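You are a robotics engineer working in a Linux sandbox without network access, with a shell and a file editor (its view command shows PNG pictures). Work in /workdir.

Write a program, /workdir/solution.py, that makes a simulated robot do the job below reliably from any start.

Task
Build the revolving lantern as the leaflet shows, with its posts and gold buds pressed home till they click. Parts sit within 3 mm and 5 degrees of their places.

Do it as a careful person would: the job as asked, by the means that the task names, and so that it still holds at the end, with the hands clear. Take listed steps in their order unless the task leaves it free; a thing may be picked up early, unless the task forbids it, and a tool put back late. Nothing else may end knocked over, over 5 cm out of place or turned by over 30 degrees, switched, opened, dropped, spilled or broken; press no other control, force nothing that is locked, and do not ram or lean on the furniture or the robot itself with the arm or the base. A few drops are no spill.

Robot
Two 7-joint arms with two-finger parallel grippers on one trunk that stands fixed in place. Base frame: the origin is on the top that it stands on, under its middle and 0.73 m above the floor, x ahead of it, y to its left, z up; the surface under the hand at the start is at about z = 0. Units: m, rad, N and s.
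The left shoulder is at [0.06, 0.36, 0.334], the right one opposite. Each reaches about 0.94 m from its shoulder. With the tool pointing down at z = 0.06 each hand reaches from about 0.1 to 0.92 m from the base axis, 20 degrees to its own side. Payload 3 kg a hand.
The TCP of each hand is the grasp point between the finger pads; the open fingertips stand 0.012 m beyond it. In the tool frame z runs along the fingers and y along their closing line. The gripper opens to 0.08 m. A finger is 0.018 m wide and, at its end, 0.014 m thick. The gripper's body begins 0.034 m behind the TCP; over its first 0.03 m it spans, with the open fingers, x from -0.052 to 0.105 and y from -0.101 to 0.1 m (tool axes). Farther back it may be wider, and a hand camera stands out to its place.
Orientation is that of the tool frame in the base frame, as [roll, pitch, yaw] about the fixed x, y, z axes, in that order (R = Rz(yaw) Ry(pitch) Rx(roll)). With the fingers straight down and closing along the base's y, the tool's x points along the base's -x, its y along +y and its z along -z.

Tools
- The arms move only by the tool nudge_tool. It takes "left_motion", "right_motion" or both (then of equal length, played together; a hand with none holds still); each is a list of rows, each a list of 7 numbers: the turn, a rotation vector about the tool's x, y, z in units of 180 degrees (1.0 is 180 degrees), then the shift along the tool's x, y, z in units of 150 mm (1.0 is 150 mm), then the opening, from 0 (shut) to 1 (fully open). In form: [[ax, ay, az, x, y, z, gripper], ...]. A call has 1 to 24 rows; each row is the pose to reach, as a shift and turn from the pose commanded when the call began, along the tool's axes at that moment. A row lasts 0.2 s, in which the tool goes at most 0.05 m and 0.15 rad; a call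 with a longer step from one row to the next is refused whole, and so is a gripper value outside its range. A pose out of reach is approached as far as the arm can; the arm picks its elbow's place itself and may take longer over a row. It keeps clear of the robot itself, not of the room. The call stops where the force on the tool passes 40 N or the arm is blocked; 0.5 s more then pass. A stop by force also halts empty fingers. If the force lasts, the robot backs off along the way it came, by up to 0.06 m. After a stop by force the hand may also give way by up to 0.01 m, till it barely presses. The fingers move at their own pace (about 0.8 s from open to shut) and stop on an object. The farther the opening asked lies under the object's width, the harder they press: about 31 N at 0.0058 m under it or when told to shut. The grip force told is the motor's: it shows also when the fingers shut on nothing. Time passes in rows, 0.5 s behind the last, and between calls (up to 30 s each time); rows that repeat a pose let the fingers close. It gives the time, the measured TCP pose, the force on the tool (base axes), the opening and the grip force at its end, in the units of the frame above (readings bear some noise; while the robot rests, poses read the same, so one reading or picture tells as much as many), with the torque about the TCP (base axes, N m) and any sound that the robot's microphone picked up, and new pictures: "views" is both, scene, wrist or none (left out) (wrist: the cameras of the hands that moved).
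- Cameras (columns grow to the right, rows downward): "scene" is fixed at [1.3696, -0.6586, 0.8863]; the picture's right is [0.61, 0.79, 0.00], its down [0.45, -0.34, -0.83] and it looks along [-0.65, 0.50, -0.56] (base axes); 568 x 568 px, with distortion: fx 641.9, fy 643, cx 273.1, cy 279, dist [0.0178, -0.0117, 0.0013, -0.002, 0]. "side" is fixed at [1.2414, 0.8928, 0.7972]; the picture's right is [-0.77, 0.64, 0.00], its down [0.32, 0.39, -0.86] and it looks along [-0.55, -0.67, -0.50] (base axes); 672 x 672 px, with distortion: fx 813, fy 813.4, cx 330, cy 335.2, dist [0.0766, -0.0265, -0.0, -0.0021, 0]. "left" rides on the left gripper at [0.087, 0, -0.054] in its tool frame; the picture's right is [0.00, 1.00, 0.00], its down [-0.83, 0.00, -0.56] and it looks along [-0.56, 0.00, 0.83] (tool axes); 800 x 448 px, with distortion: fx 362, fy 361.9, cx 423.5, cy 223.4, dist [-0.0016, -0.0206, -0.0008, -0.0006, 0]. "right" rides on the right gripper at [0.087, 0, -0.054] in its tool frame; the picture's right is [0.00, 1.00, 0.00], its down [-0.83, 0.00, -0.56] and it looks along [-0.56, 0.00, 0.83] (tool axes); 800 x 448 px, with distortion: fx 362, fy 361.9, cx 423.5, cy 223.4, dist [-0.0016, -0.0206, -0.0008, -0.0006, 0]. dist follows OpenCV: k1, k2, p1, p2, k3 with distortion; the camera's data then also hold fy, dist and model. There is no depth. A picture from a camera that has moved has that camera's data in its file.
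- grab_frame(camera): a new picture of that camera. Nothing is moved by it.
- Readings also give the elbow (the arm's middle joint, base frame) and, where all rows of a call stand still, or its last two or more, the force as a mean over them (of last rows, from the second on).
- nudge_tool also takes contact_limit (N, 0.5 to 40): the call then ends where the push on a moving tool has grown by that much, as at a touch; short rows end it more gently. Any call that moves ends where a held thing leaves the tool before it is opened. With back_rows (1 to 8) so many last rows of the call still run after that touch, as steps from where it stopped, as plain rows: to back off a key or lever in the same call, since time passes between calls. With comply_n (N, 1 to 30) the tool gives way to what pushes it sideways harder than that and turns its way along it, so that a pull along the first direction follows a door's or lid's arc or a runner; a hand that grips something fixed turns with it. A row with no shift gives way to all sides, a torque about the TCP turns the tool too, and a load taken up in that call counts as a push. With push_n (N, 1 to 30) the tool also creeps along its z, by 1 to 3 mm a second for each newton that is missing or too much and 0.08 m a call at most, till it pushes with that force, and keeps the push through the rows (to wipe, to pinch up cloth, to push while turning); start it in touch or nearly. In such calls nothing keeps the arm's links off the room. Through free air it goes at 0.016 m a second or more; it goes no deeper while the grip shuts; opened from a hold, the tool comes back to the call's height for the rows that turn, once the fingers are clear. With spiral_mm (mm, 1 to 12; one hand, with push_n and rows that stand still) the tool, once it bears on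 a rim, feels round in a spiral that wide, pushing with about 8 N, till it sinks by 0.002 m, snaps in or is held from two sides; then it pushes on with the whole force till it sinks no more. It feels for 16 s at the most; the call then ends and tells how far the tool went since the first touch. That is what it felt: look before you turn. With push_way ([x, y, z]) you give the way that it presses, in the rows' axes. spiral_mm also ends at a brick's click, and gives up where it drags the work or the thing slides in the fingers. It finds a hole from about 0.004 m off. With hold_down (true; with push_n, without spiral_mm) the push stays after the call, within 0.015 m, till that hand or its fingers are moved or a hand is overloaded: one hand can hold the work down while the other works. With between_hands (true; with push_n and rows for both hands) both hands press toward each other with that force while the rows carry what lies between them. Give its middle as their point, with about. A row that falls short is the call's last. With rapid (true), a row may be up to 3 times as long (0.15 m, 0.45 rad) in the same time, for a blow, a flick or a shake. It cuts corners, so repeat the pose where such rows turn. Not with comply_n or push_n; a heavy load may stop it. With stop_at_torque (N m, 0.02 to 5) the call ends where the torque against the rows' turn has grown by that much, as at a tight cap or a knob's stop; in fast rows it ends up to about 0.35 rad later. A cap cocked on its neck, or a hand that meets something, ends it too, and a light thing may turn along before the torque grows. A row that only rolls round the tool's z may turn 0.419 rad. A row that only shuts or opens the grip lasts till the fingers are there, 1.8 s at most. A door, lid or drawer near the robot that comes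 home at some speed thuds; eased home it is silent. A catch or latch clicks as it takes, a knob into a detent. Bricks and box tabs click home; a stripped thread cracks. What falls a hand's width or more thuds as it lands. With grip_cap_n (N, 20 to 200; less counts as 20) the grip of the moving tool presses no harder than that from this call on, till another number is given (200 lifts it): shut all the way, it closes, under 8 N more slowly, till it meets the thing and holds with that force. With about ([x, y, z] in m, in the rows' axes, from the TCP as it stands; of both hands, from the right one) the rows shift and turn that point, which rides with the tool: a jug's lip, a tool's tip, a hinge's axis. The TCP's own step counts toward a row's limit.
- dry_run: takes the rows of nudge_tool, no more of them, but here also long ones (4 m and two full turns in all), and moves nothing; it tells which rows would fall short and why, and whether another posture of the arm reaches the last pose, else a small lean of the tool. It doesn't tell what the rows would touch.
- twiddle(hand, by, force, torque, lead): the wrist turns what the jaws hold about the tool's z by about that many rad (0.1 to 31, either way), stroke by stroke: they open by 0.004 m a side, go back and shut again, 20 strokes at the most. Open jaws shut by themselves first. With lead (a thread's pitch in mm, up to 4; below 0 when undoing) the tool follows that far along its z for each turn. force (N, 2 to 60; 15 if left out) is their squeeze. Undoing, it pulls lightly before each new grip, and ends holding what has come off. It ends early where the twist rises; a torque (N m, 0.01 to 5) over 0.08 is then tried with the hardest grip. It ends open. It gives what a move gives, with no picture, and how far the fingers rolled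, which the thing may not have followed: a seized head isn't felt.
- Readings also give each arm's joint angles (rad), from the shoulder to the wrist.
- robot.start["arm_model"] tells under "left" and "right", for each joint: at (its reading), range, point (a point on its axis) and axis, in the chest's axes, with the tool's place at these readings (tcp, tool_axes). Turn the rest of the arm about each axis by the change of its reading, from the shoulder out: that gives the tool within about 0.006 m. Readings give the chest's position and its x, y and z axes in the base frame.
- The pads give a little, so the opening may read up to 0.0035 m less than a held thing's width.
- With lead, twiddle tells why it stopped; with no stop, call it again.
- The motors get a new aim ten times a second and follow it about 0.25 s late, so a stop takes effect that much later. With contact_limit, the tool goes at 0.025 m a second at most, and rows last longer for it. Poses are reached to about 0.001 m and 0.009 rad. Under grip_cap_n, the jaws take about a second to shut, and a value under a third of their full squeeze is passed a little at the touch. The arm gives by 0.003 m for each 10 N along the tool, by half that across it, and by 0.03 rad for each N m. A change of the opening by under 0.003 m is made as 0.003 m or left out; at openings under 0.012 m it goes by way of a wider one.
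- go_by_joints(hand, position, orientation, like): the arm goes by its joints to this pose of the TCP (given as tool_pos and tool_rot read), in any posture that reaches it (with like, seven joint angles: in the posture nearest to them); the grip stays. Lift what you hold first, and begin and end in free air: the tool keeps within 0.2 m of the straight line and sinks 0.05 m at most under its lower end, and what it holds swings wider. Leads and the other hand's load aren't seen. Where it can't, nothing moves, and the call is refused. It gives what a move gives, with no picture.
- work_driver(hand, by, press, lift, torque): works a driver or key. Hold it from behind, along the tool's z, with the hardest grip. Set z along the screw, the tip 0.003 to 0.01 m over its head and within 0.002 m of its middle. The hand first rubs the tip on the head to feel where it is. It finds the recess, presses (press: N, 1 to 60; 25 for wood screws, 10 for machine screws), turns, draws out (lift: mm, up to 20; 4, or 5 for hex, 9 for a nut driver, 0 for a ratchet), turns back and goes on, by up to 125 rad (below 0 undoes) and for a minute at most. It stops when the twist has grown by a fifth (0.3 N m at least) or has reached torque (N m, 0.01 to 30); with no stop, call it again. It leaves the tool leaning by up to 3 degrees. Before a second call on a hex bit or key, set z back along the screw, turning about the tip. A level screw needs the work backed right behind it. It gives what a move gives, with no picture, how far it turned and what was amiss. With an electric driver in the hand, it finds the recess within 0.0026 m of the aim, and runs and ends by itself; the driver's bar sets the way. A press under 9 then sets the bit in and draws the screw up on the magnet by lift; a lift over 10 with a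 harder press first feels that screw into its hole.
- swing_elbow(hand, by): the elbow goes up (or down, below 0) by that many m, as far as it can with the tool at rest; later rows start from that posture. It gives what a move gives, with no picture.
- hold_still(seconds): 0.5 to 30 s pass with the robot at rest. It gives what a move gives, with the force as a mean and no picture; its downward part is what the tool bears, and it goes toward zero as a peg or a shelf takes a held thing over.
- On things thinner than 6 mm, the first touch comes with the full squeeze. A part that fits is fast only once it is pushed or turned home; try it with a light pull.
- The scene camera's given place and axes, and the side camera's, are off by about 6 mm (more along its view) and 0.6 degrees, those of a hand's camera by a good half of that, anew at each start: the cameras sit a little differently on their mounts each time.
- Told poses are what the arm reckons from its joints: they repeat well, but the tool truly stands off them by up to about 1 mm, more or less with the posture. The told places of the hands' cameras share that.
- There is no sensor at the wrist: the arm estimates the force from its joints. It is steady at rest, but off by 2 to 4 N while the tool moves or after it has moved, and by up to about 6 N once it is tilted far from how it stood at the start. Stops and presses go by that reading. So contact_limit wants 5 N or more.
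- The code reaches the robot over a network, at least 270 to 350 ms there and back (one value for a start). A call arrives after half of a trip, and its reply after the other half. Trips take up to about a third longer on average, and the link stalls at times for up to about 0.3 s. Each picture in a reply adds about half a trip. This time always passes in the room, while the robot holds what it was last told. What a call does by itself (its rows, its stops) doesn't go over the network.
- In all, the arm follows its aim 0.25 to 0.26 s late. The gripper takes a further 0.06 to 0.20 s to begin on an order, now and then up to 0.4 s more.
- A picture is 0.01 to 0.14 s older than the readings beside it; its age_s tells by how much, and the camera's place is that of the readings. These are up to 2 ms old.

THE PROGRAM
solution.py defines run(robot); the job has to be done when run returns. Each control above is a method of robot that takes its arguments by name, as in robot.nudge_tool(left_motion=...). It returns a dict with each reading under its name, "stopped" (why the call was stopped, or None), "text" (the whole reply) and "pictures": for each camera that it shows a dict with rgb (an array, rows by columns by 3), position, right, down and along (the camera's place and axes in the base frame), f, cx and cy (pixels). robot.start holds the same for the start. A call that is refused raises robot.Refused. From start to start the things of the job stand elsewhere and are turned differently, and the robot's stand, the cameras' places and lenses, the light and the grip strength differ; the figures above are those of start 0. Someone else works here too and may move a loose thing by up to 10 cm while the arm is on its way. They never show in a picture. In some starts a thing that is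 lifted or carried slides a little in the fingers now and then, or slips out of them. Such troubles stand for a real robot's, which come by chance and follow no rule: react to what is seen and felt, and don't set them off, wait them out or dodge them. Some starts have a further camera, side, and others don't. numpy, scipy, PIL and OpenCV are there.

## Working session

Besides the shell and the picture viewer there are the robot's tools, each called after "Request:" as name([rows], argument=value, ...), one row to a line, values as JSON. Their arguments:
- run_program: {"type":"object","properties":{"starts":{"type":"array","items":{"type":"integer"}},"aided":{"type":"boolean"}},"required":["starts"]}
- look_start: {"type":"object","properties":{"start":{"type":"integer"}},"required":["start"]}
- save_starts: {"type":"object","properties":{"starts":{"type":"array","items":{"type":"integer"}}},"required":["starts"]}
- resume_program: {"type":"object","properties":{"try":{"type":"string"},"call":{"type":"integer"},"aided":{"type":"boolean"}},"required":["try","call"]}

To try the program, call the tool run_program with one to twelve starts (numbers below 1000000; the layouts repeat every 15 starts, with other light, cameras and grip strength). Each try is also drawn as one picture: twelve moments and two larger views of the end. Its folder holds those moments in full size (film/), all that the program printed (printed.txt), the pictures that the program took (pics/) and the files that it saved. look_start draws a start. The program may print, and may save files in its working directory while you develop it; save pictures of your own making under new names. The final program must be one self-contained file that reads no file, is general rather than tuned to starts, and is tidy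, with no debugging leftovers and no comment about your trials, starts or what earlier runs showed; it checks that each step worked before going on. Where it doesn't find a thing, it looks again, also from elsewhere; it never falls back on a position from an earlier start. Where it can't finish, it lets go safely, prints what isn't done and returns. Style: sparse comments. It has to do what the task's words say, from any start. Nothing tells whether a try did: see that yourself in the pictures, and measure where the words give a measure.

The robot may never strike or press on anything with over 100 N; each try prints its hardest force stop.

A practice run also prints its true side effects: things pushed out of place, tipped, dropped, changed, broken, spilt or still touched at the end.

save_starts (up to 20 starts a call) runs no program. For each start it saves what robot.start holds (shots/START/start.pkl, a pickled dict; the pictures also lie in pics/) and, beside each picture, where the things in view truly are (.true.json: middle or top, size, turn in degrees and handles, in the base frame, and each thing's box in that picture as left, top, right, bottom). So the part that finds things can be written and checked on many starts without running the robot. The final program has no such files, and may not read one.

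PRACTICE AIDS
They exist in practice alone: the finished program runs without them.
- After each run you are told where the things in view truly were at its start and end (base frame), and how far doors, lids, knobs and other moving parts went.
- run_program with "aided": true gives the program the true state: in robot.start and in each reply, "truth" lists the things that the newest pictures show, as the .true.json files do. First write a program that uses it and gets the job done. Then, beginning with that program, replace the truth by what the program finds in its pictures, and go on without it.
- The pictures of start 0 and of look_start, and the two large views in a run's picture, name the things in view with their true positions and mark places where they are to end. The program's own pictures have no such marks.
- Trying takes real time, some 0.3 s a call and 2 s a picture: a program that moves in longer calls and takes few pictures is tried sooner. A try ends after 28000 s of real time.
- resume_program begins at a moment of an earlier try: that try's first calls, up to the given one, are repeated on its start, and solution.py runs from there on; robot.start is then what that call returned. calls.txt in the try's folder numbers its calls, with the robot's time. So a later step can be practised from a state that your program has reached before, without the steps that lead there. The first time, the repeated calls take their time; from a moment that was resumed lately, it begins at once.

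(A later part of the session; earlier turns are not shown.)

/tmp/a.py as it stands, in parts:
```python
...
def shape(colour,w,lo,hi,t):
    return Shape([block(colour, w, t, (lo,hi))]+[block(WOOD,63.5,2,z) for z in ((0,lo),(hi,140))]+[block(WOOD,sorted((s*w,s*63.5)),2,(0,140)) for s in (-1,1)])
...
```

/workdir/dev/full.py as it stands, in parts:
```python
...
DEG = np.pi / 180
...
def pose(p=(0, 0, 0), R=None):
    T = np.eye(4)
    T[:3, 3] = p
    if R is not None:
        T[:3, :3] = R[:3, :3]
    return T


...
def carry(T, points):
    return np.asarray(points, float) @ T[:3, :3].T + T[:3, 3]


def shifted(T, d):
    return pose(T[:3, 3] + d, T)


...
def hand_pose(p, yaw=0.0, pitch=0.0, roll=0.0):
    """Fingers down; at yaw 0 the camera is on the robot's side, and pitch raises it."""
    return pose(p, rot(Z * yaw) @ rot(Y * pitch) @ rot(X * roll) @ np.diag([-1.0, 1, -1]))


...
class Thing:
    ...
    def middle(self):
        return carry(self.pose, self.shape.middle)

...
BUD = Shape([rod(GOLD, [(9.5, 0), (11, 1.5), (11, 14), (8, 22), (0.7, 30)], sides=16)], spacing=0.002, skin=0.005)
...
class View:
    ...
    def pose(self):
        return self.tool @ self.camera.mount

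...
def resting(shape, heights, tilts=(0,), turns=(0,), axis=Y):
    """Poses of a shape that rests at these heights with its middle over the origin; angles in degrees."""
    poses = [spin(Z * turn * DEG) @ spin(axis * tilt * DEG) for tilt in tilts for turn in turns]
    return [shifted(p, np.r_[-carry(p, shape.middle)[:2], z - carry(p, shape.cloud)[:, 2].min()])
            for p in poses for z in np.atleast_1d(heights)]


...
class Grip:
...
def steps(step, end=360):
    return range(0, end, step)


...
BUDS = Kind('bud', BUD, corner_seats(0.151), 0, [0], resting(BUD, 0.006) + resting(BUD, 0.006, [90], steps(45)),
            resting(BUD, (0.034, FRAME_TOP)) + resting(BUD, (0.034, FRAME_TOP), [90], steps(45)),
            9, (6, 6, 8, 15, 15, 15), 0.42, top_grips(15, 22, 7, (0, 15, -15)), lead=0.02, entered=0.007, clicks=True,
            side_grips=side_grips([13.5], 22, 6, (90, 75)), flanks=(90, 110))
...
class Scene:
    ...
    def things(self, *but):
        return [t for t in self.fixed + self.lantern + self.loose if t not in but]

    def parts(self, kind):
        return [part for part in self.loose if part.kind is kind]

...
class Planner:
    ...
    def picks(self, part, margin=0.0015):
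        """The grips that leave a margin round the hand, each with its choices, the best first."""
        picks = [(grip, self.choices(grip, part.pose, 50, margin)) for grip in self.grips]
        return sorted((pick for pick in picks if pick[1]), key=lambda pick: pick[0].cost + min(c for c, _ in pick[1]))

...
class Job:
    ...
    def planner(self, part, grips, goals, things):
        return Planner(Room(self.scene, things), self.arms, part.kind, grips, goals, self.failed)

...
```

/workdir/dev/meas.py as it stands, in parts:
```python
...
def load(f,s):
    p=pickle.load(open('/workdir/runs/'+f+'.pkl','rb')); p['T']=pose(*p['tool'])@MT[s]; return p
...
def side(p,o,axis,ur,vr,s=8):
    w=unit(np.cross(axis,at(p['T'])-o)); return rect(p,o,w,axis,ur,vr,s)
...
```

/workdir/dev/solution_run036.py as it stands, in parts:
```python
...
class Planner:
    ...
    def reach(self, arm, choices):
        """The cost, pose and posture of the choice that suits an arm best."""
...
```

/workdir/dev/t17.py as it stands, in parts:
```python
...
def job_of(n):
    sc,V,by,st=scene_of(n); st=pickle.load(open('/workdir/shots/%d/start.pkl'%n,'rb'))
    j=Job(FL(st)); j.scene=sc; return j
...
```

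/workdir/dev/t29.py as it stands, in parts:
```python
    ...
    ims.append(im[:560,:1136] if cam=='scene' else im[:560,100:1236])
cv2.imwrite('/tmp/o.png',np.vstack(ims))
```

Request:
run_program(starts=[1157,1158,1159,1160,1161,1162,1163,1164,1165,1166,1167,1168])

```text
start 1157: the program ran to its end; ended at 1227 s after 574 calls; force stops 0; side effects: none; picture: runs/036_start1157/film.png
truly, at the start (base frame, m): pivot lamp middle [0.374, -0.166, 0.068], turned 173.0 degrees; fish drum middle [0.631, 0.085, 0.065], turned 14.0 degrees; yellow screen middle [0.41, -0.417, 0.086], turned -180.0 degrees; yellow screen middle [0.41, -0.307, 0.086], turned -180.0 degrees; pink screen middle [0.41, -0.362, 0.086], turned -180.0 degrees; pink screen middle [0.41, -0.252, 0.086], turned -180.0 degrees; lantern top frame middle [0.43, 0.249, 0.029], turned -172.0 degrees; lantern post middle [0.55, -0.42, 0.102], turned 90.0 degrees; lantern post middle [0.55, -0.365, 0.102], turned 90.0 degrees; lantern post middle [0.55, -0.31, 0.102], turned 90.0 degrees; lantern post middle [0.55, -0.255, 0.102], turned 90.0 degrees; gold bud middle [0.631, -0.113, 0.023], turned 162.0 degrees; gold bud middle [0.349, -0.034, 0.023], turned -179.0 degrees; gold bud middle [0.55, 0.088, 0.023], turned -16.0 degrees; gold bud middle [0.459, 0.08, 0.023], turned 5.0 degrees; lantern base middle [0.475, -0.045, 0.03], turned 90.0 degrees
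truly, at the end (base frame, m): pivot lamp middle [0.475, -0.046, 0.096], turned 166.0 degrees; fish drum middle [0.476, -0.046, 0.123], turned 29.0 degrees; yellow screen middle [0.544, -0.045, 0.11], turned -90.0 degrees; yellow screen middle [0.407, -0.045, 0.11], turned 90.0 degrees; pink screen middle [0.475, 0.023, 0.11], turned -180.0 degrees; pink screen middle [0.476, -0.113, 0.11], turned -180.0 degrees; lantern top frame middle [0.477, -0.045, 0.199], turned 90.0 degrees; lantern post middle [0.544, -0.113, 0.114], turned -179.0 degrees; lantern post middle [0.408, -0.113, 0.114], turned 90.0 degrees; lantern post middle [0.543, 0.023, 0.114], turned 91.0 degrees; lantern post middle [0.407, 0.022, 0.114], turned 90.0 degrees; gold bud middle [0.544, -0.113, 0.206], turned 109.0 degrees; gold bud middle [0.407, 0.023, 0.206], turned 73.0 degrees; gold bud middle [0.408, -0.113, 0.206], turned -106.0 degrees; gold bud middle [0.543, 0.023, 0.206], turned 106.0 degrees; lime middle [0.42, -0.73, 0.111], turned 100.0 degrees
Trying again: the bud has slipped out.
Trying again: the bud has slipped out.
The lantern is built.

start 1158: the program ran to its end; ended at 1141 s after 530 calls; force stops 0; side effects: none; picture: runs/036_start1158/film.png
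truly, at the start (base frame, m): pivot lamp middle [0.402, -0.47, 0.018], turned -2.0 degrees; fish drum middle [0.416, 0.218, 0.065], turned 85.0 degrees; yellow screen middle [0.41, -0.317, 0.086], turned -180.0 degrees; yellow screen middle [0.41, -0.207, 0.086], turned -180.0 degrees; pink screen middle [0.41, -0.262, 0.086], turned -180.0 degrees; pink screen middle [0.41, -0.152, 0.086], turned -180.0 degrees; lantern top frame middle [0.42, 0.385, 0.029], turned 90.0 degrees; lantern post middle [0.55, -0.32, 0.102], turned 90.0 degrees; lantern post middle [0.55, -0.265, 0.102], turned 90.0 degrees; lantern post middle [0.55, -0.21, 0.102], turned 90.0 degrees; lantern post middle [0.55, -0.155, 0.102], turned 90.0 degrees; gold bud middle [0.597, 0.105, 0.023], turned 169.0 degrees; gold bud middle [0.603, 0.339, 0.023], turned -110.0 degrees; gold bud middle [0.592, 0.264, 0.023], turned -50.0 degrees; gold bud middle [0.549, 0.223, 0.023], turned -64.0 degrees; lantern base middle [0.475, 0.055, 0.03], turned 90.0 degrees
truly, at the end (base frame, m): pivot lamp middle [0.476, 0.056, 0.096], turned 96.0 degrees; fish drum middle [0.476, 0.057, 0.123], turned 74.0 degrees; yellow screen middle [0.544, 0.055, 0.11], turned 90.0 degrees; yellow screen middle [0.408, 0.056, 0.11], turned -90.0 degrees; pink screen middle [0.476, 0.123, 0.11], turned 180.0 degrees; pink screen middle [0.475, -0.013, 0.11], turned 180.0 degrees; lantern top frame middle [0.476, 0.055, 0.199], turned -180.0 degrees; lantern post middle [0.543, -0.013, 0.114], turned 90.0 degrees; lantern post middle [0.407, -0.012, 0.114], turned 90.0 degrees; lantern post middle [0.544, 0.123, 0.114], turned 90.0 degrees; lantern post middle [0.408, 0.124, 0.114], turned 89.0 degrees; gold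 bud middle [0.408, 0.124, 0.206], turned 105.0 degrees; gold bud middle [0.544, 0.123, 0.206], turned 74.0 degrees; gold bud middle [0.543, -0.013, 0.206], turned 11.0 degrees; gold bud middle [0.407, -0.012, 0.206], turned -106.0 degrees; lime middle [0.42, -0.63, 0.111], turned 100.0 degrees
The lantern is built.

start 1159: the program ran to its end; ended at 1279 s after 564 calls; force stops 0; side effects: none; picture: runs/036_start1159/film.png
truly, at the start (base frame, m): pivot lamp middle [0.505, -0.575, 0.012], turned 179.0 degrees; fish drum middle [0.583, 0.112, 0.065], turned -71.0 degrees; yellow screen middle [0.41, -0.417, 0.086], turned -180.0 degrees; yellow screen middle [0.41, -0.307, 0.086], turned -180.0 degrees; pink screen middle [0.41, -0.362, 0.086], turned -180.0 degrees; pink screen middle [0.41, -0.252, 0.086], turned -180.0 degrees; lantern top frame middle [0.42, 0.285, 0.029], turned 90.0 degrees; lantern post middle [0.55, -0.42, 0.102], turned 90.0 degrees; lantern post middle [0.55, -0.365, 0.102], turned 90.0 degrees; lantern post middle [0.55, -0.31, 0.102], turned 90.0 degrees; lantern post middle [0.55, -0.255, 0.102], turned 90.0 degrees; gold bud middle [0.65, -0.083, 0.011], turned 41.0 degrees; gold bud middle [0.478, 0.068, 0.023], turned -161.0 degrees; gold bud middle [0.586, 0.225, 0.023], turned -4.0 degrees; gold bud middle [0.42, 0.143, 0.023], turned -55.0 degrees; lantern base middle [0.475, -0.045, 0.03], turned 90.0 degrees
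truly, at the end (base frame, m): pivot lamp middle [0.475, -0.045, 0.096], turned -158.0 degrees; fish drum middle [0.476, -0.045, 0.123], turned -71.0 degrees; yellow screen middle [0.543, -0.044, 0.11], turned -90.0 degrees; yellow screen middle [0.408, -0.044, 0.11], turned 90.0 degrees; pink screen middle [0.476, 0.024, 0.11], turned 180.0 degrees; pink screen middle [0.475, -0.112, 0.11], turned 180.0 degrees; lantern top frame middle [0.476, -0.044, 0.199], turned 0.0 degrees; lantern post middle [0.543, -0.113, 0.114], turned 0.0 degrees; lantern post middle [0.407, -0.113, 0.114], turned 90.0 degrees; lantern post middle [0.543, 0.023, 0.114], turned 90.0 degrees; lantern post middle [0.407, 0.023, 0.114], turned 90.0 degrees; gold bud middle [0.407, -0.113, 0.206], turned -72.0 degrees; gold bud middle [0.543, -0.113, 0.206], turned 106.0 degrees; gold bud middle [0.543, 0.023, 0.206], turned 74.0 degrees; gold bud middle [0.407, 0.023, 0.206], turned 106.0 degrees; lime middle [0.42, -0.73, 0.111], turned 100.0 degrees
Trying again: the lamp has slipped out.
Trying again: the lamp is not where it was.
Trying again: the post has slipped.
The lantern is built.

start 1160: the program ran to its end; ended at 1091 s after 522 calls; force stops 0; side effects: none; picture: runs/036_start1160/film.png
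truly, at the start (base frame, m): pivot lamp middle [0.552, -0.108, 0.068], turned -10.0 degrees; fish drum middle [0.564, 0.216, 0.065], turned 165.0 degrees; yellow screen middle [0.41, -0.317, 0.086], turned -180.0 degrees; yellow screen middle [0.41, -0.207, 0.086], turned -180.0 degrees; pink screen middle [0.41, -0.262, 0.086], turned -180.0 degrees; pink screen middle [0.41, -0.152, 0.086], turned -180.0 degrees; lantern top frame middle [0.42, 0.385, 0.029], turned 90.0 degrees; lantern post middle [0.55, -0.32, 0.102], turned 90.0 degrees; lantern post middle [0.55, -0.265, 0.102], turned 90.0 degrees; lantern post middle [0.55, -0.21, 0.102], turned 90.0 degrees; lantern post middle [0.55, -0.155, 0.102], turned 90.0 degrees; gold bud middle [0.67, 0.32, 0.011], turned 40.0 degrees; gold bud middle [0.654, 0.196, 0.011], turned -7.0 degrees; gold bud middle [0.355, 0.097, 0.023], turned -94.0 degrees; gold bud middle [0.588, 0.466, 0.023], turned -66.0 degrees; lantern base middle [0.475, 0.055, 0.03], turned 90.0 degrees
truly, at the end (base frame, m): pivot lamp middle [0.475, 0.055, 0.096], turned 8.0 degrees; fish drum middle [0.475, 0.054, 0.123], turned 166.0 degrees; yellow screen middle [0.543, 0.055, 0.11], turned 90.0 degrees; yellow screen middle [0.407, 0.056, 0.11], turned -90.0 degrees; pink screen middle [0.475, 0.123, 0.11], turned -180.0 degrees; pink screen middle [0.475, -0.013, 0.11], turned -180.0 degrees; lantern top frame middle [0.475, 0.055, 0.199], turned 90.0 degrees; lantern post middle [0.543, -0.013, 0.114], turned 90.0 degrees; lantern post middle [0.407, -0.013, 0.114], turned 90.0 degrees; lantern post middle [0.543, 0.123, 0.114], turned 91.0 degrees; lantern post middle [0.407, 0.123, 0.114], turned -180.0 degrees; gold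 bud middle [0.543, -0.013, 0.206], turned -164.0 degrees; gold bud middle [0.543, 0.123, 0.206], turned 106.0 degrees; gold bud middle [0.407, 0.123, 0.206], turned 73.0 degrees; gold bud middle [0.407, -0.013, 0.206], turned -106.0 degrees; lime middle [0.42, -0.63, 0.111], turned 100.0 degrees
Trying again: the bud has slipped out.
Trying again: the top frame has slipped out.
The lantern is built.

start 1161: the program ran to its end; ended at 1067 s after 504 calls; force stops 0; side effects: none; picture: runs/036_start1161/film.png
truly, at the start (base frame, m): pivot lamp middle [0.569, 0.247, 0.068], turned -76.0 degrees; fish drum middle [0.418, 0.312, 0.065], turned -88.0 degrees; yellow screen middle [0.41, -0.267, 0.086], turned -180.0 degrees; yellow screen middle [0.41, -0.157, 0.086], turned -180.0 degrees; pink screen middle [0.41, -0.212, 0.086], turned -180.0 degrees; pink screen middle [0.41, -0.102, 0.086], turned -180.0 degrees; lantern top frame middle [0.425, 0.466, 0.029], turned -98.0 degrees; lantern post middle [0.55, -0.27, 0.102], turned 90.0 degrees; lantern post middle [0.55, -0.215, 0.102], turned 90.0 degrees; lantern post middle [0.55, -0.16, 0.102], turned 90.0 degrees; lantern post middle [0.55, -0.105, 0.102], turned 90.0 degrees; gold bud middle [0.335, 0.198, 0.024], turned 0.0 degrees; gold bud middle [0.594, 0.291, 0.023], turned -139.0 degrees; gold bud middle [0.515, 0.305, 0.023], turned 159.0 degrees; gold bud middle [0.518, 0.238, 0.023], turned 129.0 degrees; lantern base middle [0.475, 0.105, 0.03], turned 90.0 degrees
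truly, at the end (base frame, m): pivot lamp middle [0.475, 0.105, 0.096], turned -68.0 degrees; fish drum middle [0.475, 0.104, 0.123], turned -102.0 degrees; yellow screen middle [0.544, 0.105, 0.11], turned -90.0 degrees; yellow screen middle [0.407, 0.105, 0.11], turned -90.0 degrees; pink screen middle [0.475, 0.173, 0.11], turned -180.0 degrees; pink screen middle [0.476, 0.037, 0.11], turned 180.0 degrees; lantern top frame middle [0.476, 0.105, 0.199], turned -90.0 degrees; lantern post middle [0.544, 0.037, 0.114], turned 90.0 degrees; lantern post middle [0.408, 0.037, 0.114], turned -179.0 degrees; lantern post middle [0.543, 0.173, 0.114], turned 90.0 degrees; lantern post middle [0.407, 0.173, 0.114], turned -180.0 degrees; gold bud middle [0.408, 0.037, 0.206], turned -106.0 degrees; gold bud middle [0.544, 0.037, 0.206], turned -74.0 degrees; gold bud middle [0.407, 0.173, 0.206], turned 74.0 degrees; gold bud middle [0.543, 0.173, 0.206], turned 74.0 degrees; lime middle [0.42, -0.58, 0.111], turned 100.0 degrees
Trying again: there is no room round the bud.
The lantern is built.

start 1162: the program ran to its end; ended at 1032 s after 491 calls; force stops 0; side effects: none; picture: runs/036_start1162/film.png
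truly, at the start (base frame, m): pivot lamp middle [0.615, -0.076, 0.068], turned 143.0 degrees; fish drum middle [0.407, 0.104, 0.065], turned -1.0 degrees; yellow screen middle [0.41, -0.417, 0.086], turned -180.0 degrees; yellow screen middle [0.41, -0.307, 0.086], turned -180.0 degrees; pink screen middle [0.41, -0.362, 0.086], turned -180.0 degrees; pink screen middle [0.41, -0.252, 0.086], turned -180.0 degrees; lantern top frame middle [0.427, 0.317, 0.029], turned 163.0 degrees; lantern post middle [0.55, -0.42, 0.102], turned 90.0 degrees; lantern post middle [0.55, -0.365, 0.102], turned 90.0 degrees; lantern post middle [0.55, -0.31, 0.102], turned 90.0 degrees; lantern post middle [0.55, -0.255, 0.102], turned 90.0 degrees; gold bud middle [0.6, 0.148, 0.023], turned -89.0 degrees; gold bud middle [0.6, 0.05, 0.023], turned 170.0 degrees; gold bud middle [0.466, 0.179, 0.023], turned 64.0 degrees; gold bud middle [0.688, 0.215, 0.011], turned 118.0 degrees; lantern base middle [0.475, -0.045, 0.03], turned 90.0 degrees
truly, at the end (base frame, m): pivot lamp middle [0.475, -0.046, 0.096], turned 67.0 degrees; fish drum middle [0.475, -0.045, 0.123], turned 29.0 degrees; yellow screen middle [0.543, -0.046, 0.11], turned -91.0 degrees; yellow screen middle [0.406, -0.046, 0.11], turned -90.0 degrees; pink screen middle [0.474, 0.022, 0.11], turned 180.0 degrees; pink screen middle [0.474, -0.114, 0.11], turned 180.0 degrees; lantern top frame middle [0.475, -0.046, 0.199], turned 180.0 degrees; lantern post middle [0.542, -0.114, 0.114], turned 180.0 degrees; lantern post middle [0.406, -0.113, 0.114], turned 90.0 degrees; lantern post middle [0.543, 0.022, 0.114], turned 90.0 degrees; lantern post middle [0.407, 0.023, 0.114], turned 89.0 degrees; gold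 bud middle [0.542, -0.114, 0.206], turned 74.0 degrees; gold bud middle [0.543, 0.022, 0.206], turned 105.0 degrees; gold bud middle [0.407, 0.023, 0.206], turned 74.0 degrees; gold bud middle [0.406, -0.113, 0.206], turned 164.0 degrees; lime middle [0.42, -0.73, 0.111], turned 100.0 degrees
The lantern is built.

start 1163: the program ran to its end; ended at 1325 s after 586 calls; force stops 0; side effects: none; picture: runs/036_start1163/film.png
truly, at the start (base frame, m): pivot lamp middle [0.617, -0.206, 0.068], turned 68.0 degrees; fish drum middle [0.653, 0.204, 0.062], turned 163.0 degrees; yellow screen middle [0.41, -0.417, 0.086], turned -180.0 degrees; yellow screen middle [0.41, -0.307, 0.086], turned -180.0 degrees; pink screen middle [0.41, -0.362, 0.086], turned -180.0 degrees; pink screen middle [0.41, -0.252, 0.086], turned -180.0 degrees; lantern top frame middle [0.436, 0.321, 0.029], turned -97.0 degrees; lantern post middle [0.55, -0.42, 0.102], turned 90.0 degrees; lantern post middle [0.55, -0.365, 0.102], turned 90.0 degrees; lantern post middle [0.55, -0.31, 0.102], turned 90.0 degrees; lantern post middle [0.55, -0.255, 0.102], turned 90.0 degrees; gold bud middle [0.499, 0.118, 0.023], turned -120.0 degrees; gold bud middle [0.658, 0.009, 0.01], turned 5.0 degrees; gold bud middle [0.446, 0.129, 0.023], turned 85.0 degrees; gold bud middle [0.342, 0.141, 0.023], turned -23.0 degrees; lantern base middle [0.475, -0.045, 0.03], turned 90.0 degrees
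truly, at the end (base frame, m): pivot lamp middle [0.475, -0.045, 0.096], turned 68.0 degrees; fish drum middle [0.476, -0.046, 0.123], turned -122.0 degrees; yellow screen middle [0.543, -0.045, 0.11], turned -90.0 degrees; yellow screen middle [0.407, -0.045, 0.11], turned 90.0 degrees; pink screen middle [0.475, 0.023, 0.11], turned -180.0 degrees; pink screen middle [0.476, -0.113, 0.11], turned -180.0 degrees; lantern top frame middle [0.475, -0.045, 0.199], turned -90.0 degrees; lantern post middle [0.544, -0.113, 0.114], turned -179.0 degrees; lantern post middle [0.408, -0.113, 0.114], turned 90.0 degrees; lantern post middle [0.543, 0.023, 0.114], turned 90.0 degrees; lantern post middle [0.407, 0.023, 0.114], turned 90.0 degrees; gold bud middle [0.543, 0.023, 0.206], turned 106.0 degrees; gold bud middle [0.544, -0.113, 0.206], turned 74.0 degrees; gold bud middle [0.407, 0.023, 0.206], turned 75.0 degrees; gold bud middle [0.408, -0.113, 0.206], turned 106.0 degrees; lime middle [0.42, -0.73, 0.111], turned 100.0 degrees
Trying again: the bud has slipped.
Trying again: the bud is not where it was.
Trying again: the bud is out of reach.
Trying again: the bud is out of reach.
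Trying again: there is no room round the bud.
The lantern is built.

start 1164: the program ran to its end; ended at 1009 s after 481 calls; force stops 0; side effects: none; picture: runs/036_start1164/film.png
truly, at the start (base frame, m): pivot lamp middle [0.602, -0.182, 0.068], turned 73.0 degrees; fish drum middle [0.439, 0.277, 0.065], turned 84.0 degrees; yellow screen middle [0.41, -0.267, 0.086], turned -180.0 degrees; yellow screen middle [0.41, -0.157, 0.086], turned -180.0 degrees; pink screen middle [0.41, -0.212, 0.086], turned -180.0 degrees; pink screen middle [0.41, -0.102, 0.086], turned -180.0 degrees; lantern top frame middle [0.42, 0.435, 0.029], turned 90.0 degrees; lantern post middle [0.55, -0.27, 0.102], turned 90.0 degrees; lantern post middle [0.55, -0.215, 0.102], turned 90.0 degrees; lantern post middle [0.55, -0.16, 0.102], turned 90.0 degrees; lantern post middle [0.55, -0.105, 0.102], turned 90.0 degrees; gold bud middle [0.651, -0.068, 0.011], turned 104.0 degrees; gold bud middle [0.59, 0.103, 0.023], turned 140.0 degrees; gold bud middle [0.63, 0.467, 0.023], turned 1.0 degrees; gold bud middle [0.62, 0.316, 0.023], turned -109.0 degrees; lantern base middle [0.475, 0.105, 0.03], turned 90.0 degrees
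truly, at the end (base frame, m): pivot lamp middle [0.475, 0.106, 0.096], turned 113.0 degrees; fish drum middle [0.476, 0.106, 0.123], turned 84.0 degrees; yellow screen middle [0.543, 0.106, 0.11], turned -90.0 degrees; yellow screen middle [0.407, 0.105, 0.11], turned -89.0 degrees; pink screen middle [0.475, 0.173, 0.11], turned -179.0 degrees; pink screen middle [0.476, 0.037, 0.11], turned -180.0 degrees; lantern top frame middle [0.475, 0.106, 0.199], turned 91.0 degrees; lantern post middle [0.544, 0.038, 0.114], turned 91.0 degrees; lantern post middle [0.408, 0.037, 0.114], turned -179.0 degrees; lantern post middle [0.542, 0.174, 0.114], turned 90.0 degrees; lantern post middle [0.406, 0.173, 0.114], turned 91.0 degrees; gold bud middle [0.408, 0.037, 0.206], turned -74.0 degrees; gold bud middle [0.406, 0.173, 0.206], turned 106.0 degrees; gold bud middle [0.542, 0.174, 0.206], turned 75.0 degrees; gold bud middle [0.544, 0.038, 0.206], turned -105.0 degrees; lime middle [0.42, -0.58, 0.111], turned 100.0 degrees
Trying again: there is no room round the bud.
The lantern is built.

start 1165: the program ran to its end; ended at 1146 s after 535 calls; force stops 0; side effects: none; picture: runs/036_start1165/film.png
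truly, at the start (base frame, m): pivot lamp middle [0.588, -0.109, 0.068], turned 178.0 degrees; fish drum middle [0.4, 0.225, 0.065], turned 90.0 degrees; yellow screen middle [0.41, -0.317, 0.086], turned -180.0 degrees; yellow screen middle [0.41, -0.207, 0.086], turned -180.0 degrees; pink screen middle [0.41, -0.262, 0.086], turned -180.0 degrees; pink screen middle [0.41, -0.152, 0.086], turned -180.0 degrees; lantern top frame middle [0.462, 0.469, 0.029], turned 126.0 degrees; lantern post middle [0.55, -0.32, 0.102], turned 90.0 degrees; lantern post middle [0.55, -0.265, 0.102], turned 90.0 degrees; lantern post middle [0.55, -0.21, 0.102], turned 90.0 degrees; lantern post middle [0.55, -0.155, 0.102], turned 90.0 degrees; gold bud middle [0.466, 0.31, 0.023], turned -150.0 degrees; gold bud middle [0.5, 0.193, 0.023], turned -113.0 degrees; gold bud middle [0.674, 0.135, 0.01], turned -134.0 degrees; gold bud middle [0.504, 0.262, 0.023], turned -1.0 degrees; lantern base middle [0.475, 0.055, 0.03], turned 90.0 degrees
truly, at the end (base frame, m): pivot lamp middle [0.475, 0.056, 0.096], turned -158.0 degrees; fish drum middle [0.475, 0.056, 0.123], turned 60.0 degrees; yellow screen middle [0.543, 0.056, 0.11], turned 90.0 degrees; yellow screen middle [0.407, 0.055, 0.11], turned -90.0 degrees; pink screen middle [0.475, 0.123, 0.11], turned 180.0 degrees; pink screen middle [0.474, -0.013, 0.11], turned -180.0 degrees; lantern top frame middle [0.475, 0.055, 0.199], turned 0.0 degrees; lantern post middle [0.543, -0.013, 0.114], turned 90.0 degrees; lantern post middle [0.407, -0.013, 0.114], turned 90.0 degrees; lantern post middle [0.543, 0.123, 0.114], turned 90.0 degrees; lantern post middle [0.407, 0.123, 0.114], turned -180.0 degrees; gold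 bud middle [0.543, -0.013, 0.206], turned -1.0 degrees; gold bud middle [0.543, 0.123, 0.206], turned 74.0 degrees; gold bud middle [0.407, -0.013, 0.206], turned -59.0 degrees; gold bud middle [0.407, 0.123, 0.206], turned 108.0 degrees; lime middle [0.42, -0.63, 0.111], turned 100.0 degrees
Trying again: the top frame has slipped out.
The lantern is built.

start 1166: the program ran to its end; ended at 1088 s after 500 calls; force stops 0; side effects: none; picture: runs/036_start1166/film.png
truly, at the start (base frame, m): pivot lamp middle [0.355, -0.006, 0.068], turned -6.0 degrees; fish drum middle [0.383, 0.23, 0.065], turned -179.0 degrees; yellow screen middle [0.41, -0.317, 0.086], turned -180.0 degrees; yellow screen middle [0.41, -0.207, 0.086], turned -180.0 degrees; pink screen middle [0.41, -0.262, 0.086], turned -180.0 degrees; pink screen middle [0.41, -0.152, 0.086], turned -180.0 degrees; lantern top frame middle [0.42, 0.385, 0.029], turned 90.0 degrees; lantern post middle [0.55, -0.32, 0.102], turned 90.0 degrees; lantern post middle [0.55, -0.265, 0.102], turned 90.0 degrees; lantern post middle [0.55, -0.21, 0.102], turned 90.0 degrees; lantern post middle [0.55, -0.155, 0.102], turned 90.0 degrees; gold bud middle [0.651, 0.386, 0.011], turned -109.0 degrees; gold bud middle [0.62, 0.304, 0.023], turned 179.0 degrees; gold bud middle [0.605, 0.017, 0.023], turned 47.0 degrees; gold bud middle [0.475, 0.264, 0.023], turned -180.0 degrees; lantern base middle [0.475, 0.055, 0.03], turned 90.0 degrees
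truly, at the end (base frame, m): pivot lamp middle [0.475, 0.055, 0.096], turned -30.0 degrees; fish drum middle [0.476, 0.056, 0.123], turned 136.0 degrees; yellow screen middle [0.543, 0.055, 0.11], turned 90.0 degrees; yellow screen middle [0.407, 0.055, 0.11], turned -90.0 degrees; pink screen middle [0.475, 0.124, 0.11], turned 180.0 degrees; pink screen middle [0.475, -0.013, 0.11], turned -180.0 degrees; lantern top frame middle [0.475, 0.055, 0.199], turned 90.0 degrees; lantern post middle [0.543, -0.013, 0.114], turned 90.0 degrees; lantern post middle [0.407, -0.013, 0.114], turned 90.0 degrees; lantern post middle [0.543, 0.123, 0.114], turned 91.0 degrees; lantern post middle [0.407, 0.123, 0.114], turned -180.0 degrees; gold bud middle [0.543, -0.013, 0.206], turned -164.0 degrees; gold bud middle [0.407, -0.013, 0.206], turned -106.0 degrees; gold bud middle [0.543, 0.123, 0.206], turned 106.0 degrees; gold bud middle [0.407, 0.123, 0.206], turned 107.0 degrees; lime middle [0.42, -0.63, 0.111], turned 100.0 degrees
Trying again: the bud is not where it was.
Trying again: there is no room round the bud.
The lantern is built.

start 1167: the program ran to its end; ended at 1062 s after 470 calls; force stops 0; side effects: none; picture: runs/036_start1167/film.png
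truly, at the start (base frame, m): pivot lamp middle [0.6, -0.076, 0.068], turned 122.0 degrees; fish drum middle [0.438, 0.225, 0.065], turned 134.0 degrees; yellow screen middle [0.41, -0.317, 0.086], turned -180.0 degrees; yellow screen middle [0.41, -0.207, 0.086], turned -180.0 degrees; pink screen middle [0.41, -0.262, 0.086], turned -180.0 degrees; pink screen middle [0.41, -0.152, 0.086], turned -180.0 degrees; lantern top frame middle [0.457, 0.431, 0.029], turned 107.0 degrees; lantern post middle [0.55, -0.32, 0.102], turned 90.0 degrees; lantern post middle [0.55, -0.265, 0.102], turned 90.0 degrees; lantern post middle [0.55, -0.21, 0.102], turned 90.0 degrees; lantern post middle [0.55, -0.155, 0.102], turned 90.0 degrees; gold bud middle [0.611, 0.416, 0.023], turned 156.0 degrees; gold bud middle [0.605, 0.281, 0.023], turned -141.0 degrees; gold bud middle [0.611, -0.004, 0.023], turned 81.0 degrees; gold bud middle [0.682, 0.157, 0.011], turned -9.0 degrees; lantern base middle [0.475, 0.055, 0.03], turned 90.0 degrees
truly, at the end (base frame, m): pivot lamp middle [0.475, 0.056, 0.096], turned 112.0 degrees; fish drum middle [0.475, 0.056, 0.123], turned 89.0 degrees; yellow screen middle [0.543, 0.054, 0.11], turned 90.0 degrees; yellow screen middle [0.407, 0.056, 0.11], turned -90.0 degrees; pink screen middle [0.475, 0.123, 0.11], turned 180.0 degrees; pink screen middle [0.474, -0.012, 0.11], turned 180.0 degrees; lantern top frame middle [0.475, 0.055, 0.199], turned 90.0 degrees; lantern post middle [0.543, -0.013, 0.114], turned 90.0 degrees; lantern post middle [0.407, -0.012, 0.114], turned 90.0 degrees; lantern post middle [0.543, 0.123, 0.114], turned 89.0 degrees; lantern post middle [0.407, 0.124, 0.114], turned 180.0 degrees; gold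 bud middle [0.543, -0.013, 0.206], turned -121.0 degrees; gold bud middle [0.407, -0.012, 0.206], turned -106.0 degrees; gold bud middle [0.407, 0.124, 0.206], turned 74.0 degrees; gold bud middle [0.543, 0.123, 0.206], turned -72.0 degrees; lime middle [0.42, -0.63, 0.111], turned 100.0 degrees
Trying again: the bud has slipped out.
The lantern is built.

start 1168: the program ran to its end; ended at 1179 s after 511 calls; force stops 0; side effects: none; picture: runs/036_start1168/film.png
truly, at the start (base frame, m): pivot lamp middle [0.6, -0.12, 0.068], turned -48.0 degrees; fish drum middle [0.434, 0.216, 0.065], turned 89.0 degrees; yellow screen middle [0.41, -0.317, 0.086], turned -180.0 degrees; yellow screen middle [0.41, -0.207, 0.086], turned -180.0 degrees; pink screen middle [0.41, -0.262, 0.086], turned -180.0 degrees; pink screen middle [0.41, -0.152, 0.086], turned -180.0 degrees; lantern top frame middle [0.601, 0.397, 0.029], turned -176.0 degrees; lantern post middle [0.55, -0.32, 0.102], turned 90.0 degrees; lantern post middle [0.55, -0.265, 0.102], turned 90.0 degrees; lantern post middle [0.55, -0.21, 0.102], turned 90.0 degrees; lantern post middle [0.55, -0.155, 0.102], turned 90.0 degrees; gold bud middle [0.446, 0.353, 0.023], turned -39.0 degrees; gold bud middle [0.614, -0.049, 0.023], turned -2.0 degrees; gold bud middle [0.622, 0.21, 0.023], turned 21.0 degrees; gold bud middle [0.294, 0.304, 0.011], turned -82.0 degrees; lantern base middle [0.475, 0.055, 0.03], turned 90.0 degrees
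truly, at the end (base frame, m): pivot lamp middle [0.475, 0.056, 0.096], turned -22.0 degrees; fish drum middle [0.475, 0.056, 0.123], turned 59.0 degrees; yellow screen middle [0.543, 0.055, 0.11], turned 90.0 degrees; yellow screen middle [0.407, 0.055, 0.11], turned -90.0 degrees; pink screen middle [0.475, 0.123, 0.11], turned -180.0 degrees; pink screen middle [0.475, -0.013, 0.11], turned -180.0 degrees; lantern top frame middle [0.475, 0.054, 0.199], turned -90.0 degrees; lantern post middle [0.543, -0.013, 0.114], turned 90.0 degrees; lantern post middle [0.407, -0.013, 0.114], turned -180.0 degrees; lantern post middle [0.543, 0.123, 0.114], turned 90.0 degrees; lantern post middle [0.407, 0.123, 0.114], turned -180.0 degrees; gold bud middle [0.543, 0.123, 0.206], turned 74.0 degrees; gold bud middle [0.407, -0.013, 0.206], turned -106.0 degrees; gold bud middle [0.407, 0.123, 0.206], turned 106.0 degrees; gold bud middle [0.23, 0.376, 0.011], turned -97.0 degrees; lime middle [0.42, -0.63, 0.111], turned 100.0 degrees
Trying again: the bud is not where it was.
Trying again: the bud is out of reach.
Trying again: the bud is out of reach.
Trying again: the bud is out of reach.
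Trying again: the bud is out of reach.
Trying again: the bud is out of reach.
Trying again: the bud is out of reach.
Trying again: the bud is out of reach.
Trying again: the bud is out of reach.
Trying again: the bud is out of reach.
Trying again: the bud is out of reach.
Trying again: the bud is out of reach.
Trying again: the bud is out of reach.
Stopped: the bud could not be placed. Not placed: 1 x bud
```

```bash
cd /workdir
cp solution.py dev/solution_run036.py; ls runs/036_start1168/film; python3 - <<'EOF'
import cv2,glob,numpy as np
ims=[cv2.imread(sorted(glob.glob('/workdir/runs/036_start%d/film/*.png'%n))[-1]) for n in range(1157,1169)]
ims=[cv2.resize(i,(480,480*i.shape[0]//i.shape[1])) for i in ims]
for i,n in zip(ims,range(1157,1169)): cv2.putText(i,str(n),(8,30),0,1,(0,255,255),2)
cv2.imwrite('/tmp/o.png',np.vstack([np.hstack(ims[k:k+4]) for k in (0,4,8)]))
EOF
```

```text
00_0s.png
01_36s.png
02_62s.png
03_130s.png
04_195s.png
05_280s.png
06_390s.png
07_481s.png
08_664s.png
09_912s.png
10_1012s.png
11_1179s.png
```

View /tmp/o.png

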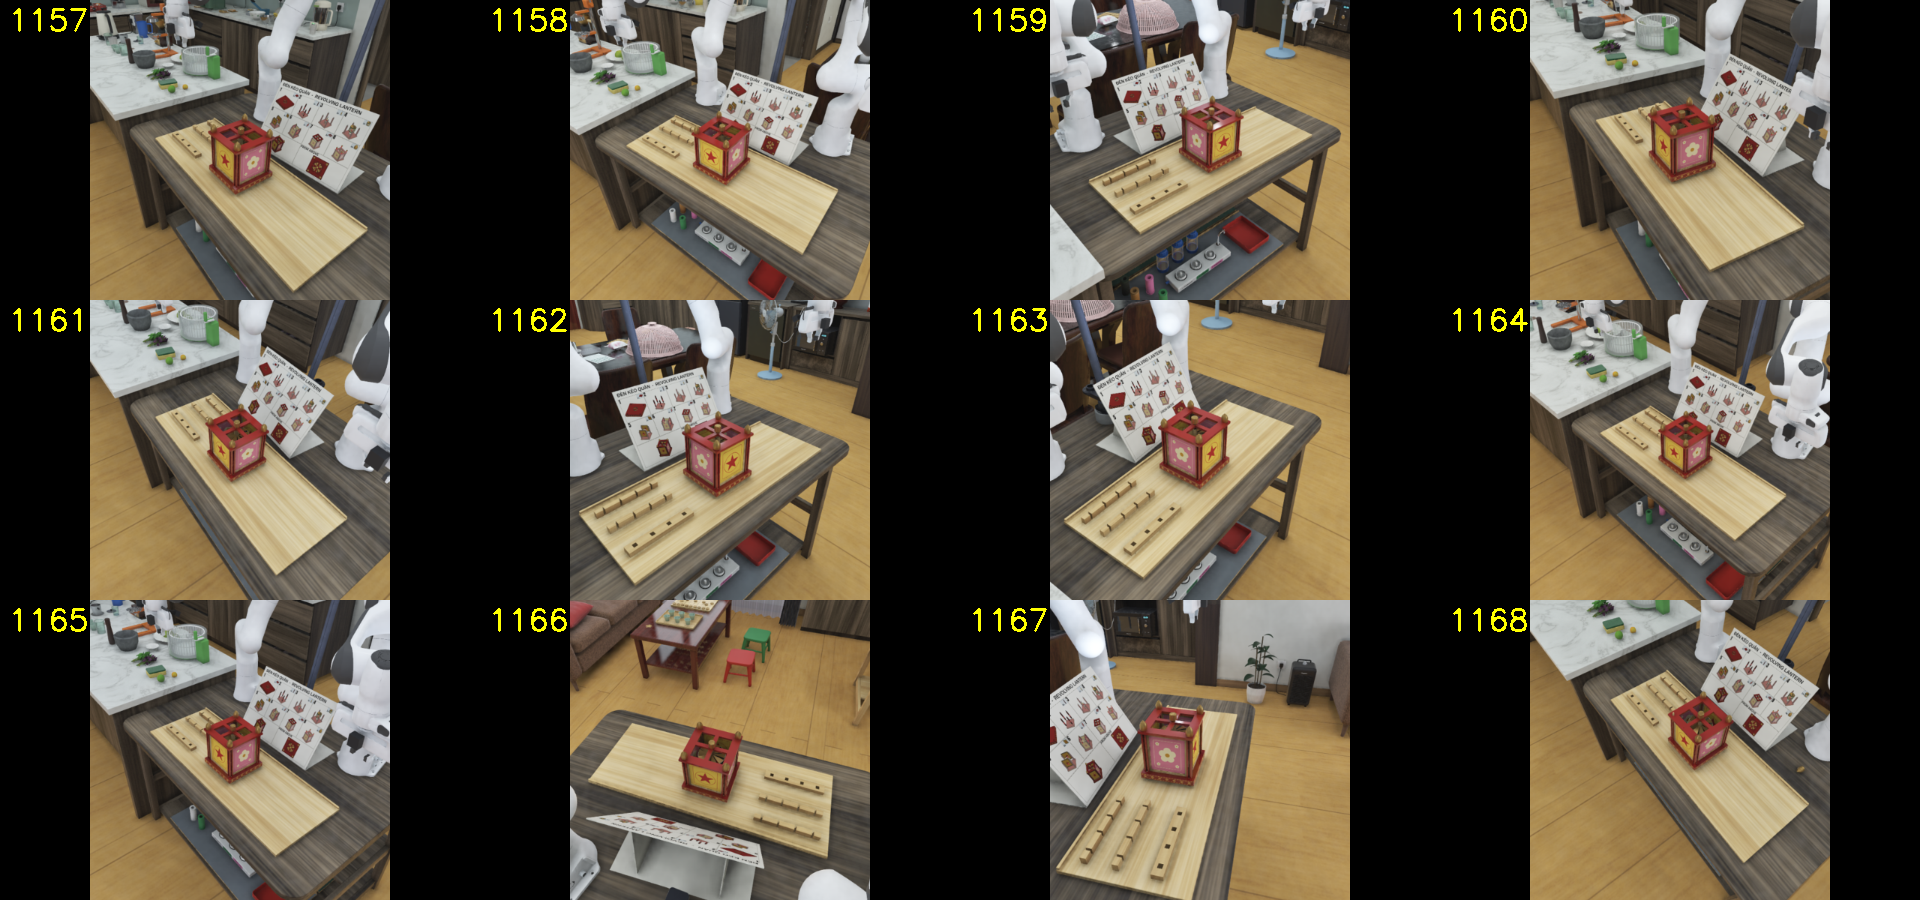

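View /workdir/runs/036_start1168/film.png

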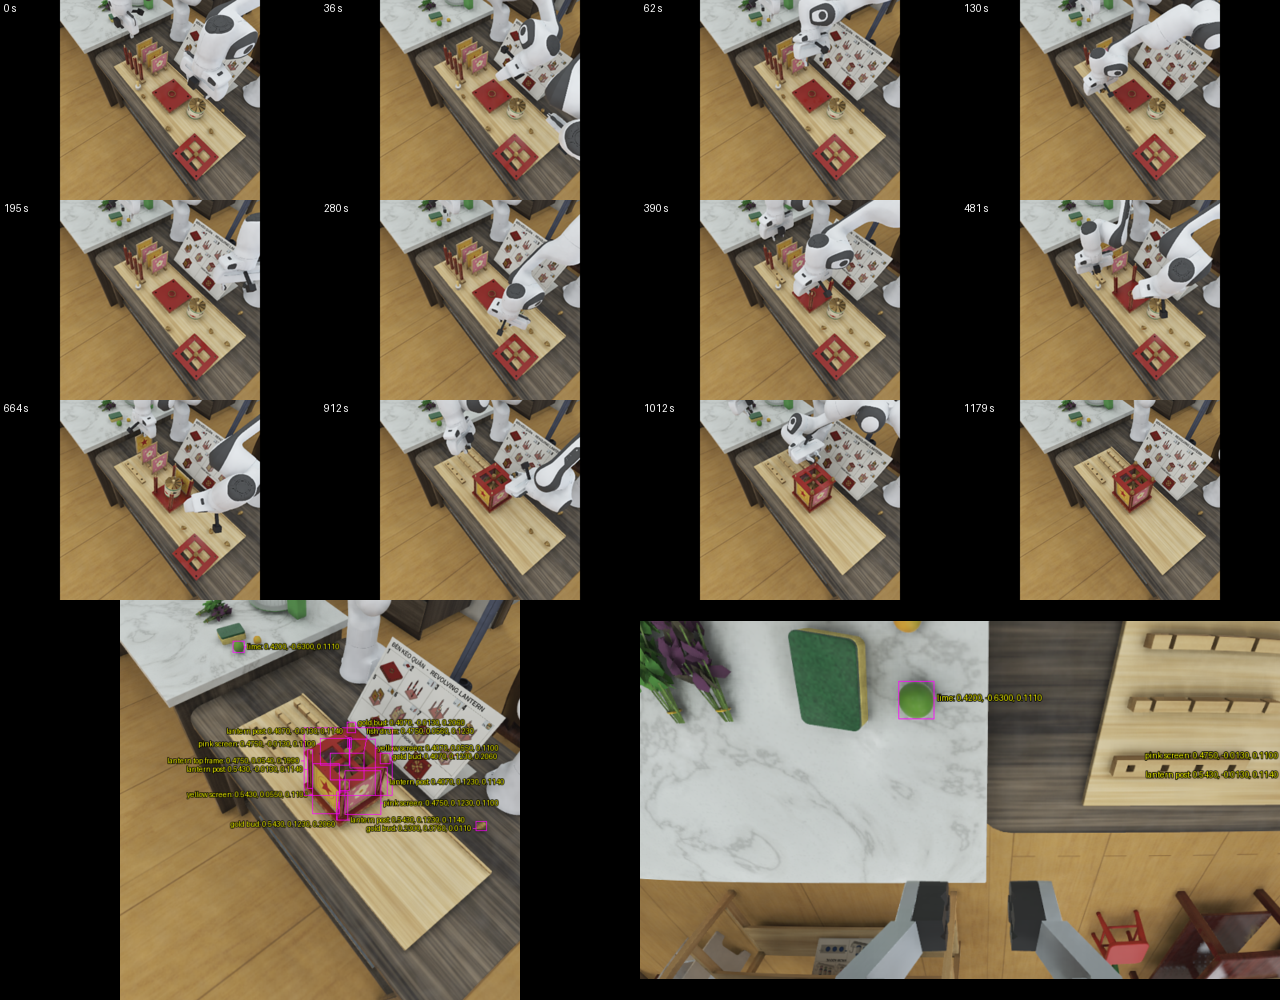

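```bash
cd /workdir/dev; cat > t68.py <<'EOF'
from t17 import *
import full
def grips_for(part,pitches,pasts=(0.008,0.005,0.0025)):
    grips=[]
    for yaw, pitch in itertools.product(steps(10), pitches):
        tool = hand_pose(part.middle, yaw * DEG, pitch * DEG)
        cloud = carry(inv(tool), part.cloud)
        ends = np.array([cloud[s * cloud[:, 1] > (s * cloud[:, 1]).max() - 0.0005].mean(0) for s in (-1, 1)])
        (x, y, _), (skew, width, _) = ends.mean(0), ends[1] - ends[0]
        for aside, past in itertools.product((0, 0.003, -0.003, 0.0055, -0.0055), pasts):
            if abs(skew) / 2 + abs(aside) < 0.0085:
                place = tool @ pose((x + aside, y, ends[:, 2].max() + past - 0.012))
                cost = 0.5 + abs(pitch) / 40 + 100 * (abs(aside) + abs(skew)) + 0.003 / past
                grips.append(Grip(inv(part.pose) @ place, width, 0.004, cost, rough=True))
    return grips
j=job_of(13); sc=j.scene
part=min(sc.parts(BUDS),key=lambda p:p.middle[0]); print(part.middle,part.pose[:3,2])
for pos in [(0.23,0.376),(0.25,0.34),(0.21,0.32),(0.27,0.38),(0.22,0.26)]:
  for yaw in (-97,0,45):
    part.pose=shifted(resting(BUD,0.,[90],[yaw+90])[0],np.r_[pos,0])
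    out=[]
    for pitches in ((0,15,-15),(30,-30),(38,),(45,)):
        pl=j.planner(part,grips_for(part,pitches),[],sc.things(part)); P=pl.picks(part)
        ok=[(a.side[0],round(float(c),1),np.round(q,1).tolist()) for g,ch in P for a in j.arms for c,t,q in [pl.reach(a,ch)] if c<np.inf]
        out.append('%s: %d/%d %s'%(pitches[0],len(ok),len(P),ok[:1]))
    print(pos,yaw,' | '.join(out),flush=True)
EOF
timeout 560 python3 t68.py; python3 - <<'EOF'
import pickle
s=pickle.load(open('/workdir/shots/13/start.pkl','rb')); print(s['arm_model']['left']['range'])
EOF
```

```text
[0.29 0.3  0.01] [-0.88 -0.47  0.  ]
(0.23, 0.376) -97 0: 0/975 [] | 30: 0/139 [] | 38: 0/108 [] | 45: 52/125 [('l', 4.7, [-0.1, 0.3, 0.1, 2.9, -0.2, 0.8, 0.0])]
(0.23, 0.376) 0 0: 0/1013 [] | 30: 0/166 [] | 38: 18/136 [('l', 4.9, [-0.1, 0.2, 0.0, 2.9, -0.1, 0.6, 0.0])] | 45: 33/116 [('l', 5.1, [-0.1, 0.3, 0.1, 2.9, -0.4, 0.8, 0.1])]
(0.23, 0.376) 45 0: 0/947 [] | 30: 0/125 [] | 38: 6/100 [('l', 5.0, [-0.1, 0.3, 0.0, 2.9, -0.1, 0.6, 0.0])] | 45: 42/112 [('l', 4.8, [-0.1, 0.3, -0.1, 2.9, 0.4, 0.8, -0.0])]
(0.25, 0.34) -97 0: 0/571 [] | 30: 0/83 [] | 38: 0/65 [] | 45: 5/66 [('l', 5.5, [-0.1, 0.3, -0.1, 2.9, 0.9, 0.8, -0.1])]
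(0.25, 0.34) 0 0: 0/579 [] | 30: 0/81 [] | 38: 0/60 [] | 45: 5/65 [('l', 6.0, [-0.0, 0.3, -0.1, 2.9, 0.9, 0.8, -0.1])]
(0.25, 0.34) 45 0: 0/596 [] | 30: 0/71 [] | 38: 0/45 [] | 45: 3/57 [('l', 7.7, [-0.1, 0.3, -0.1, 2.9, 0.9, 0.8, -0.1])]
(0.21, 0.32) -97 0: 0/324 [] | 30: 0/88 [] | 38: 0/84 [] | 45: 0/95 []
(0.21, 0.32) 0 0: 0/273 [] | 30: 0/85 [] | 38: 0/93 [] | 45: 8/99 [('l', 4.5, [0.2, 0.3, -0.1, 2.9, 0.5, 0.8, -0.1])]
(0.21, 0.32) 45 0: 0/291 [] | 30: 0/80 [] | 38: 0/81 [] | 45: 2/95 [('l', 4.8, [0.2, 0.3, -0.2, 2.9, 0.5, 0.8, -0.1])]
(0.27, 0.38) -97 0: 0/998 [] | 30: 5/148 [('l', 6.9, [-0.1, 0.2, 0.0, 2.9, -0.1, 0.5, 0.0])] | 38: 0/54 [] | 45: 0/52 []
(0.27, 0.38) 0 0: 0/1043 [] | 30: 31/162 [('l', 5.2, [-0.1, 0.2, 0.0, 2.9, -0.1, 0.5, 0.0])] | 38: 2/67 [('l', 6.2, [-0.1, 0.3, 0.0, 2.8, -0.1, 0.7, -0.0])] | 45: 1/61 [('l', 6.9, [-0.3, 0.3, -0.1, 2.9, 1.0, 0.8, -0.0])]
(0.27, 0.38) 45 0: 0/958 [] | 30: 19/132 [('l', 5.1, [-0.1, 0.2, 0.0, 2.9, -0.1, 0.5, 0.0])] | 38: 0/41 [] | 45: 0/45 []
(0.22, 0.26) -97 0: 0/0 [] | 30: 0/18 [] | 38: 0/26 [] | 45: 0/13 []
(0.22, 0.26) 0 0: 0/0 [] | 30: 0/17 [] | 38: 0/31 [] | 45: 0/17 []
(0.22, 0.26) 45 0: 0/0 [] | 30: 0/9 [] | 38: 0/21 [] | 45: 0/25 []
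[[-2.86234, 2.86234], [-1.72788, 1.72788], [-2.86234, 2.86234], [0.10472, 3.03687], [-2.86234, 2.86234], [-0.57596, 3.12414], [-3.64774, 2.07694]]
```

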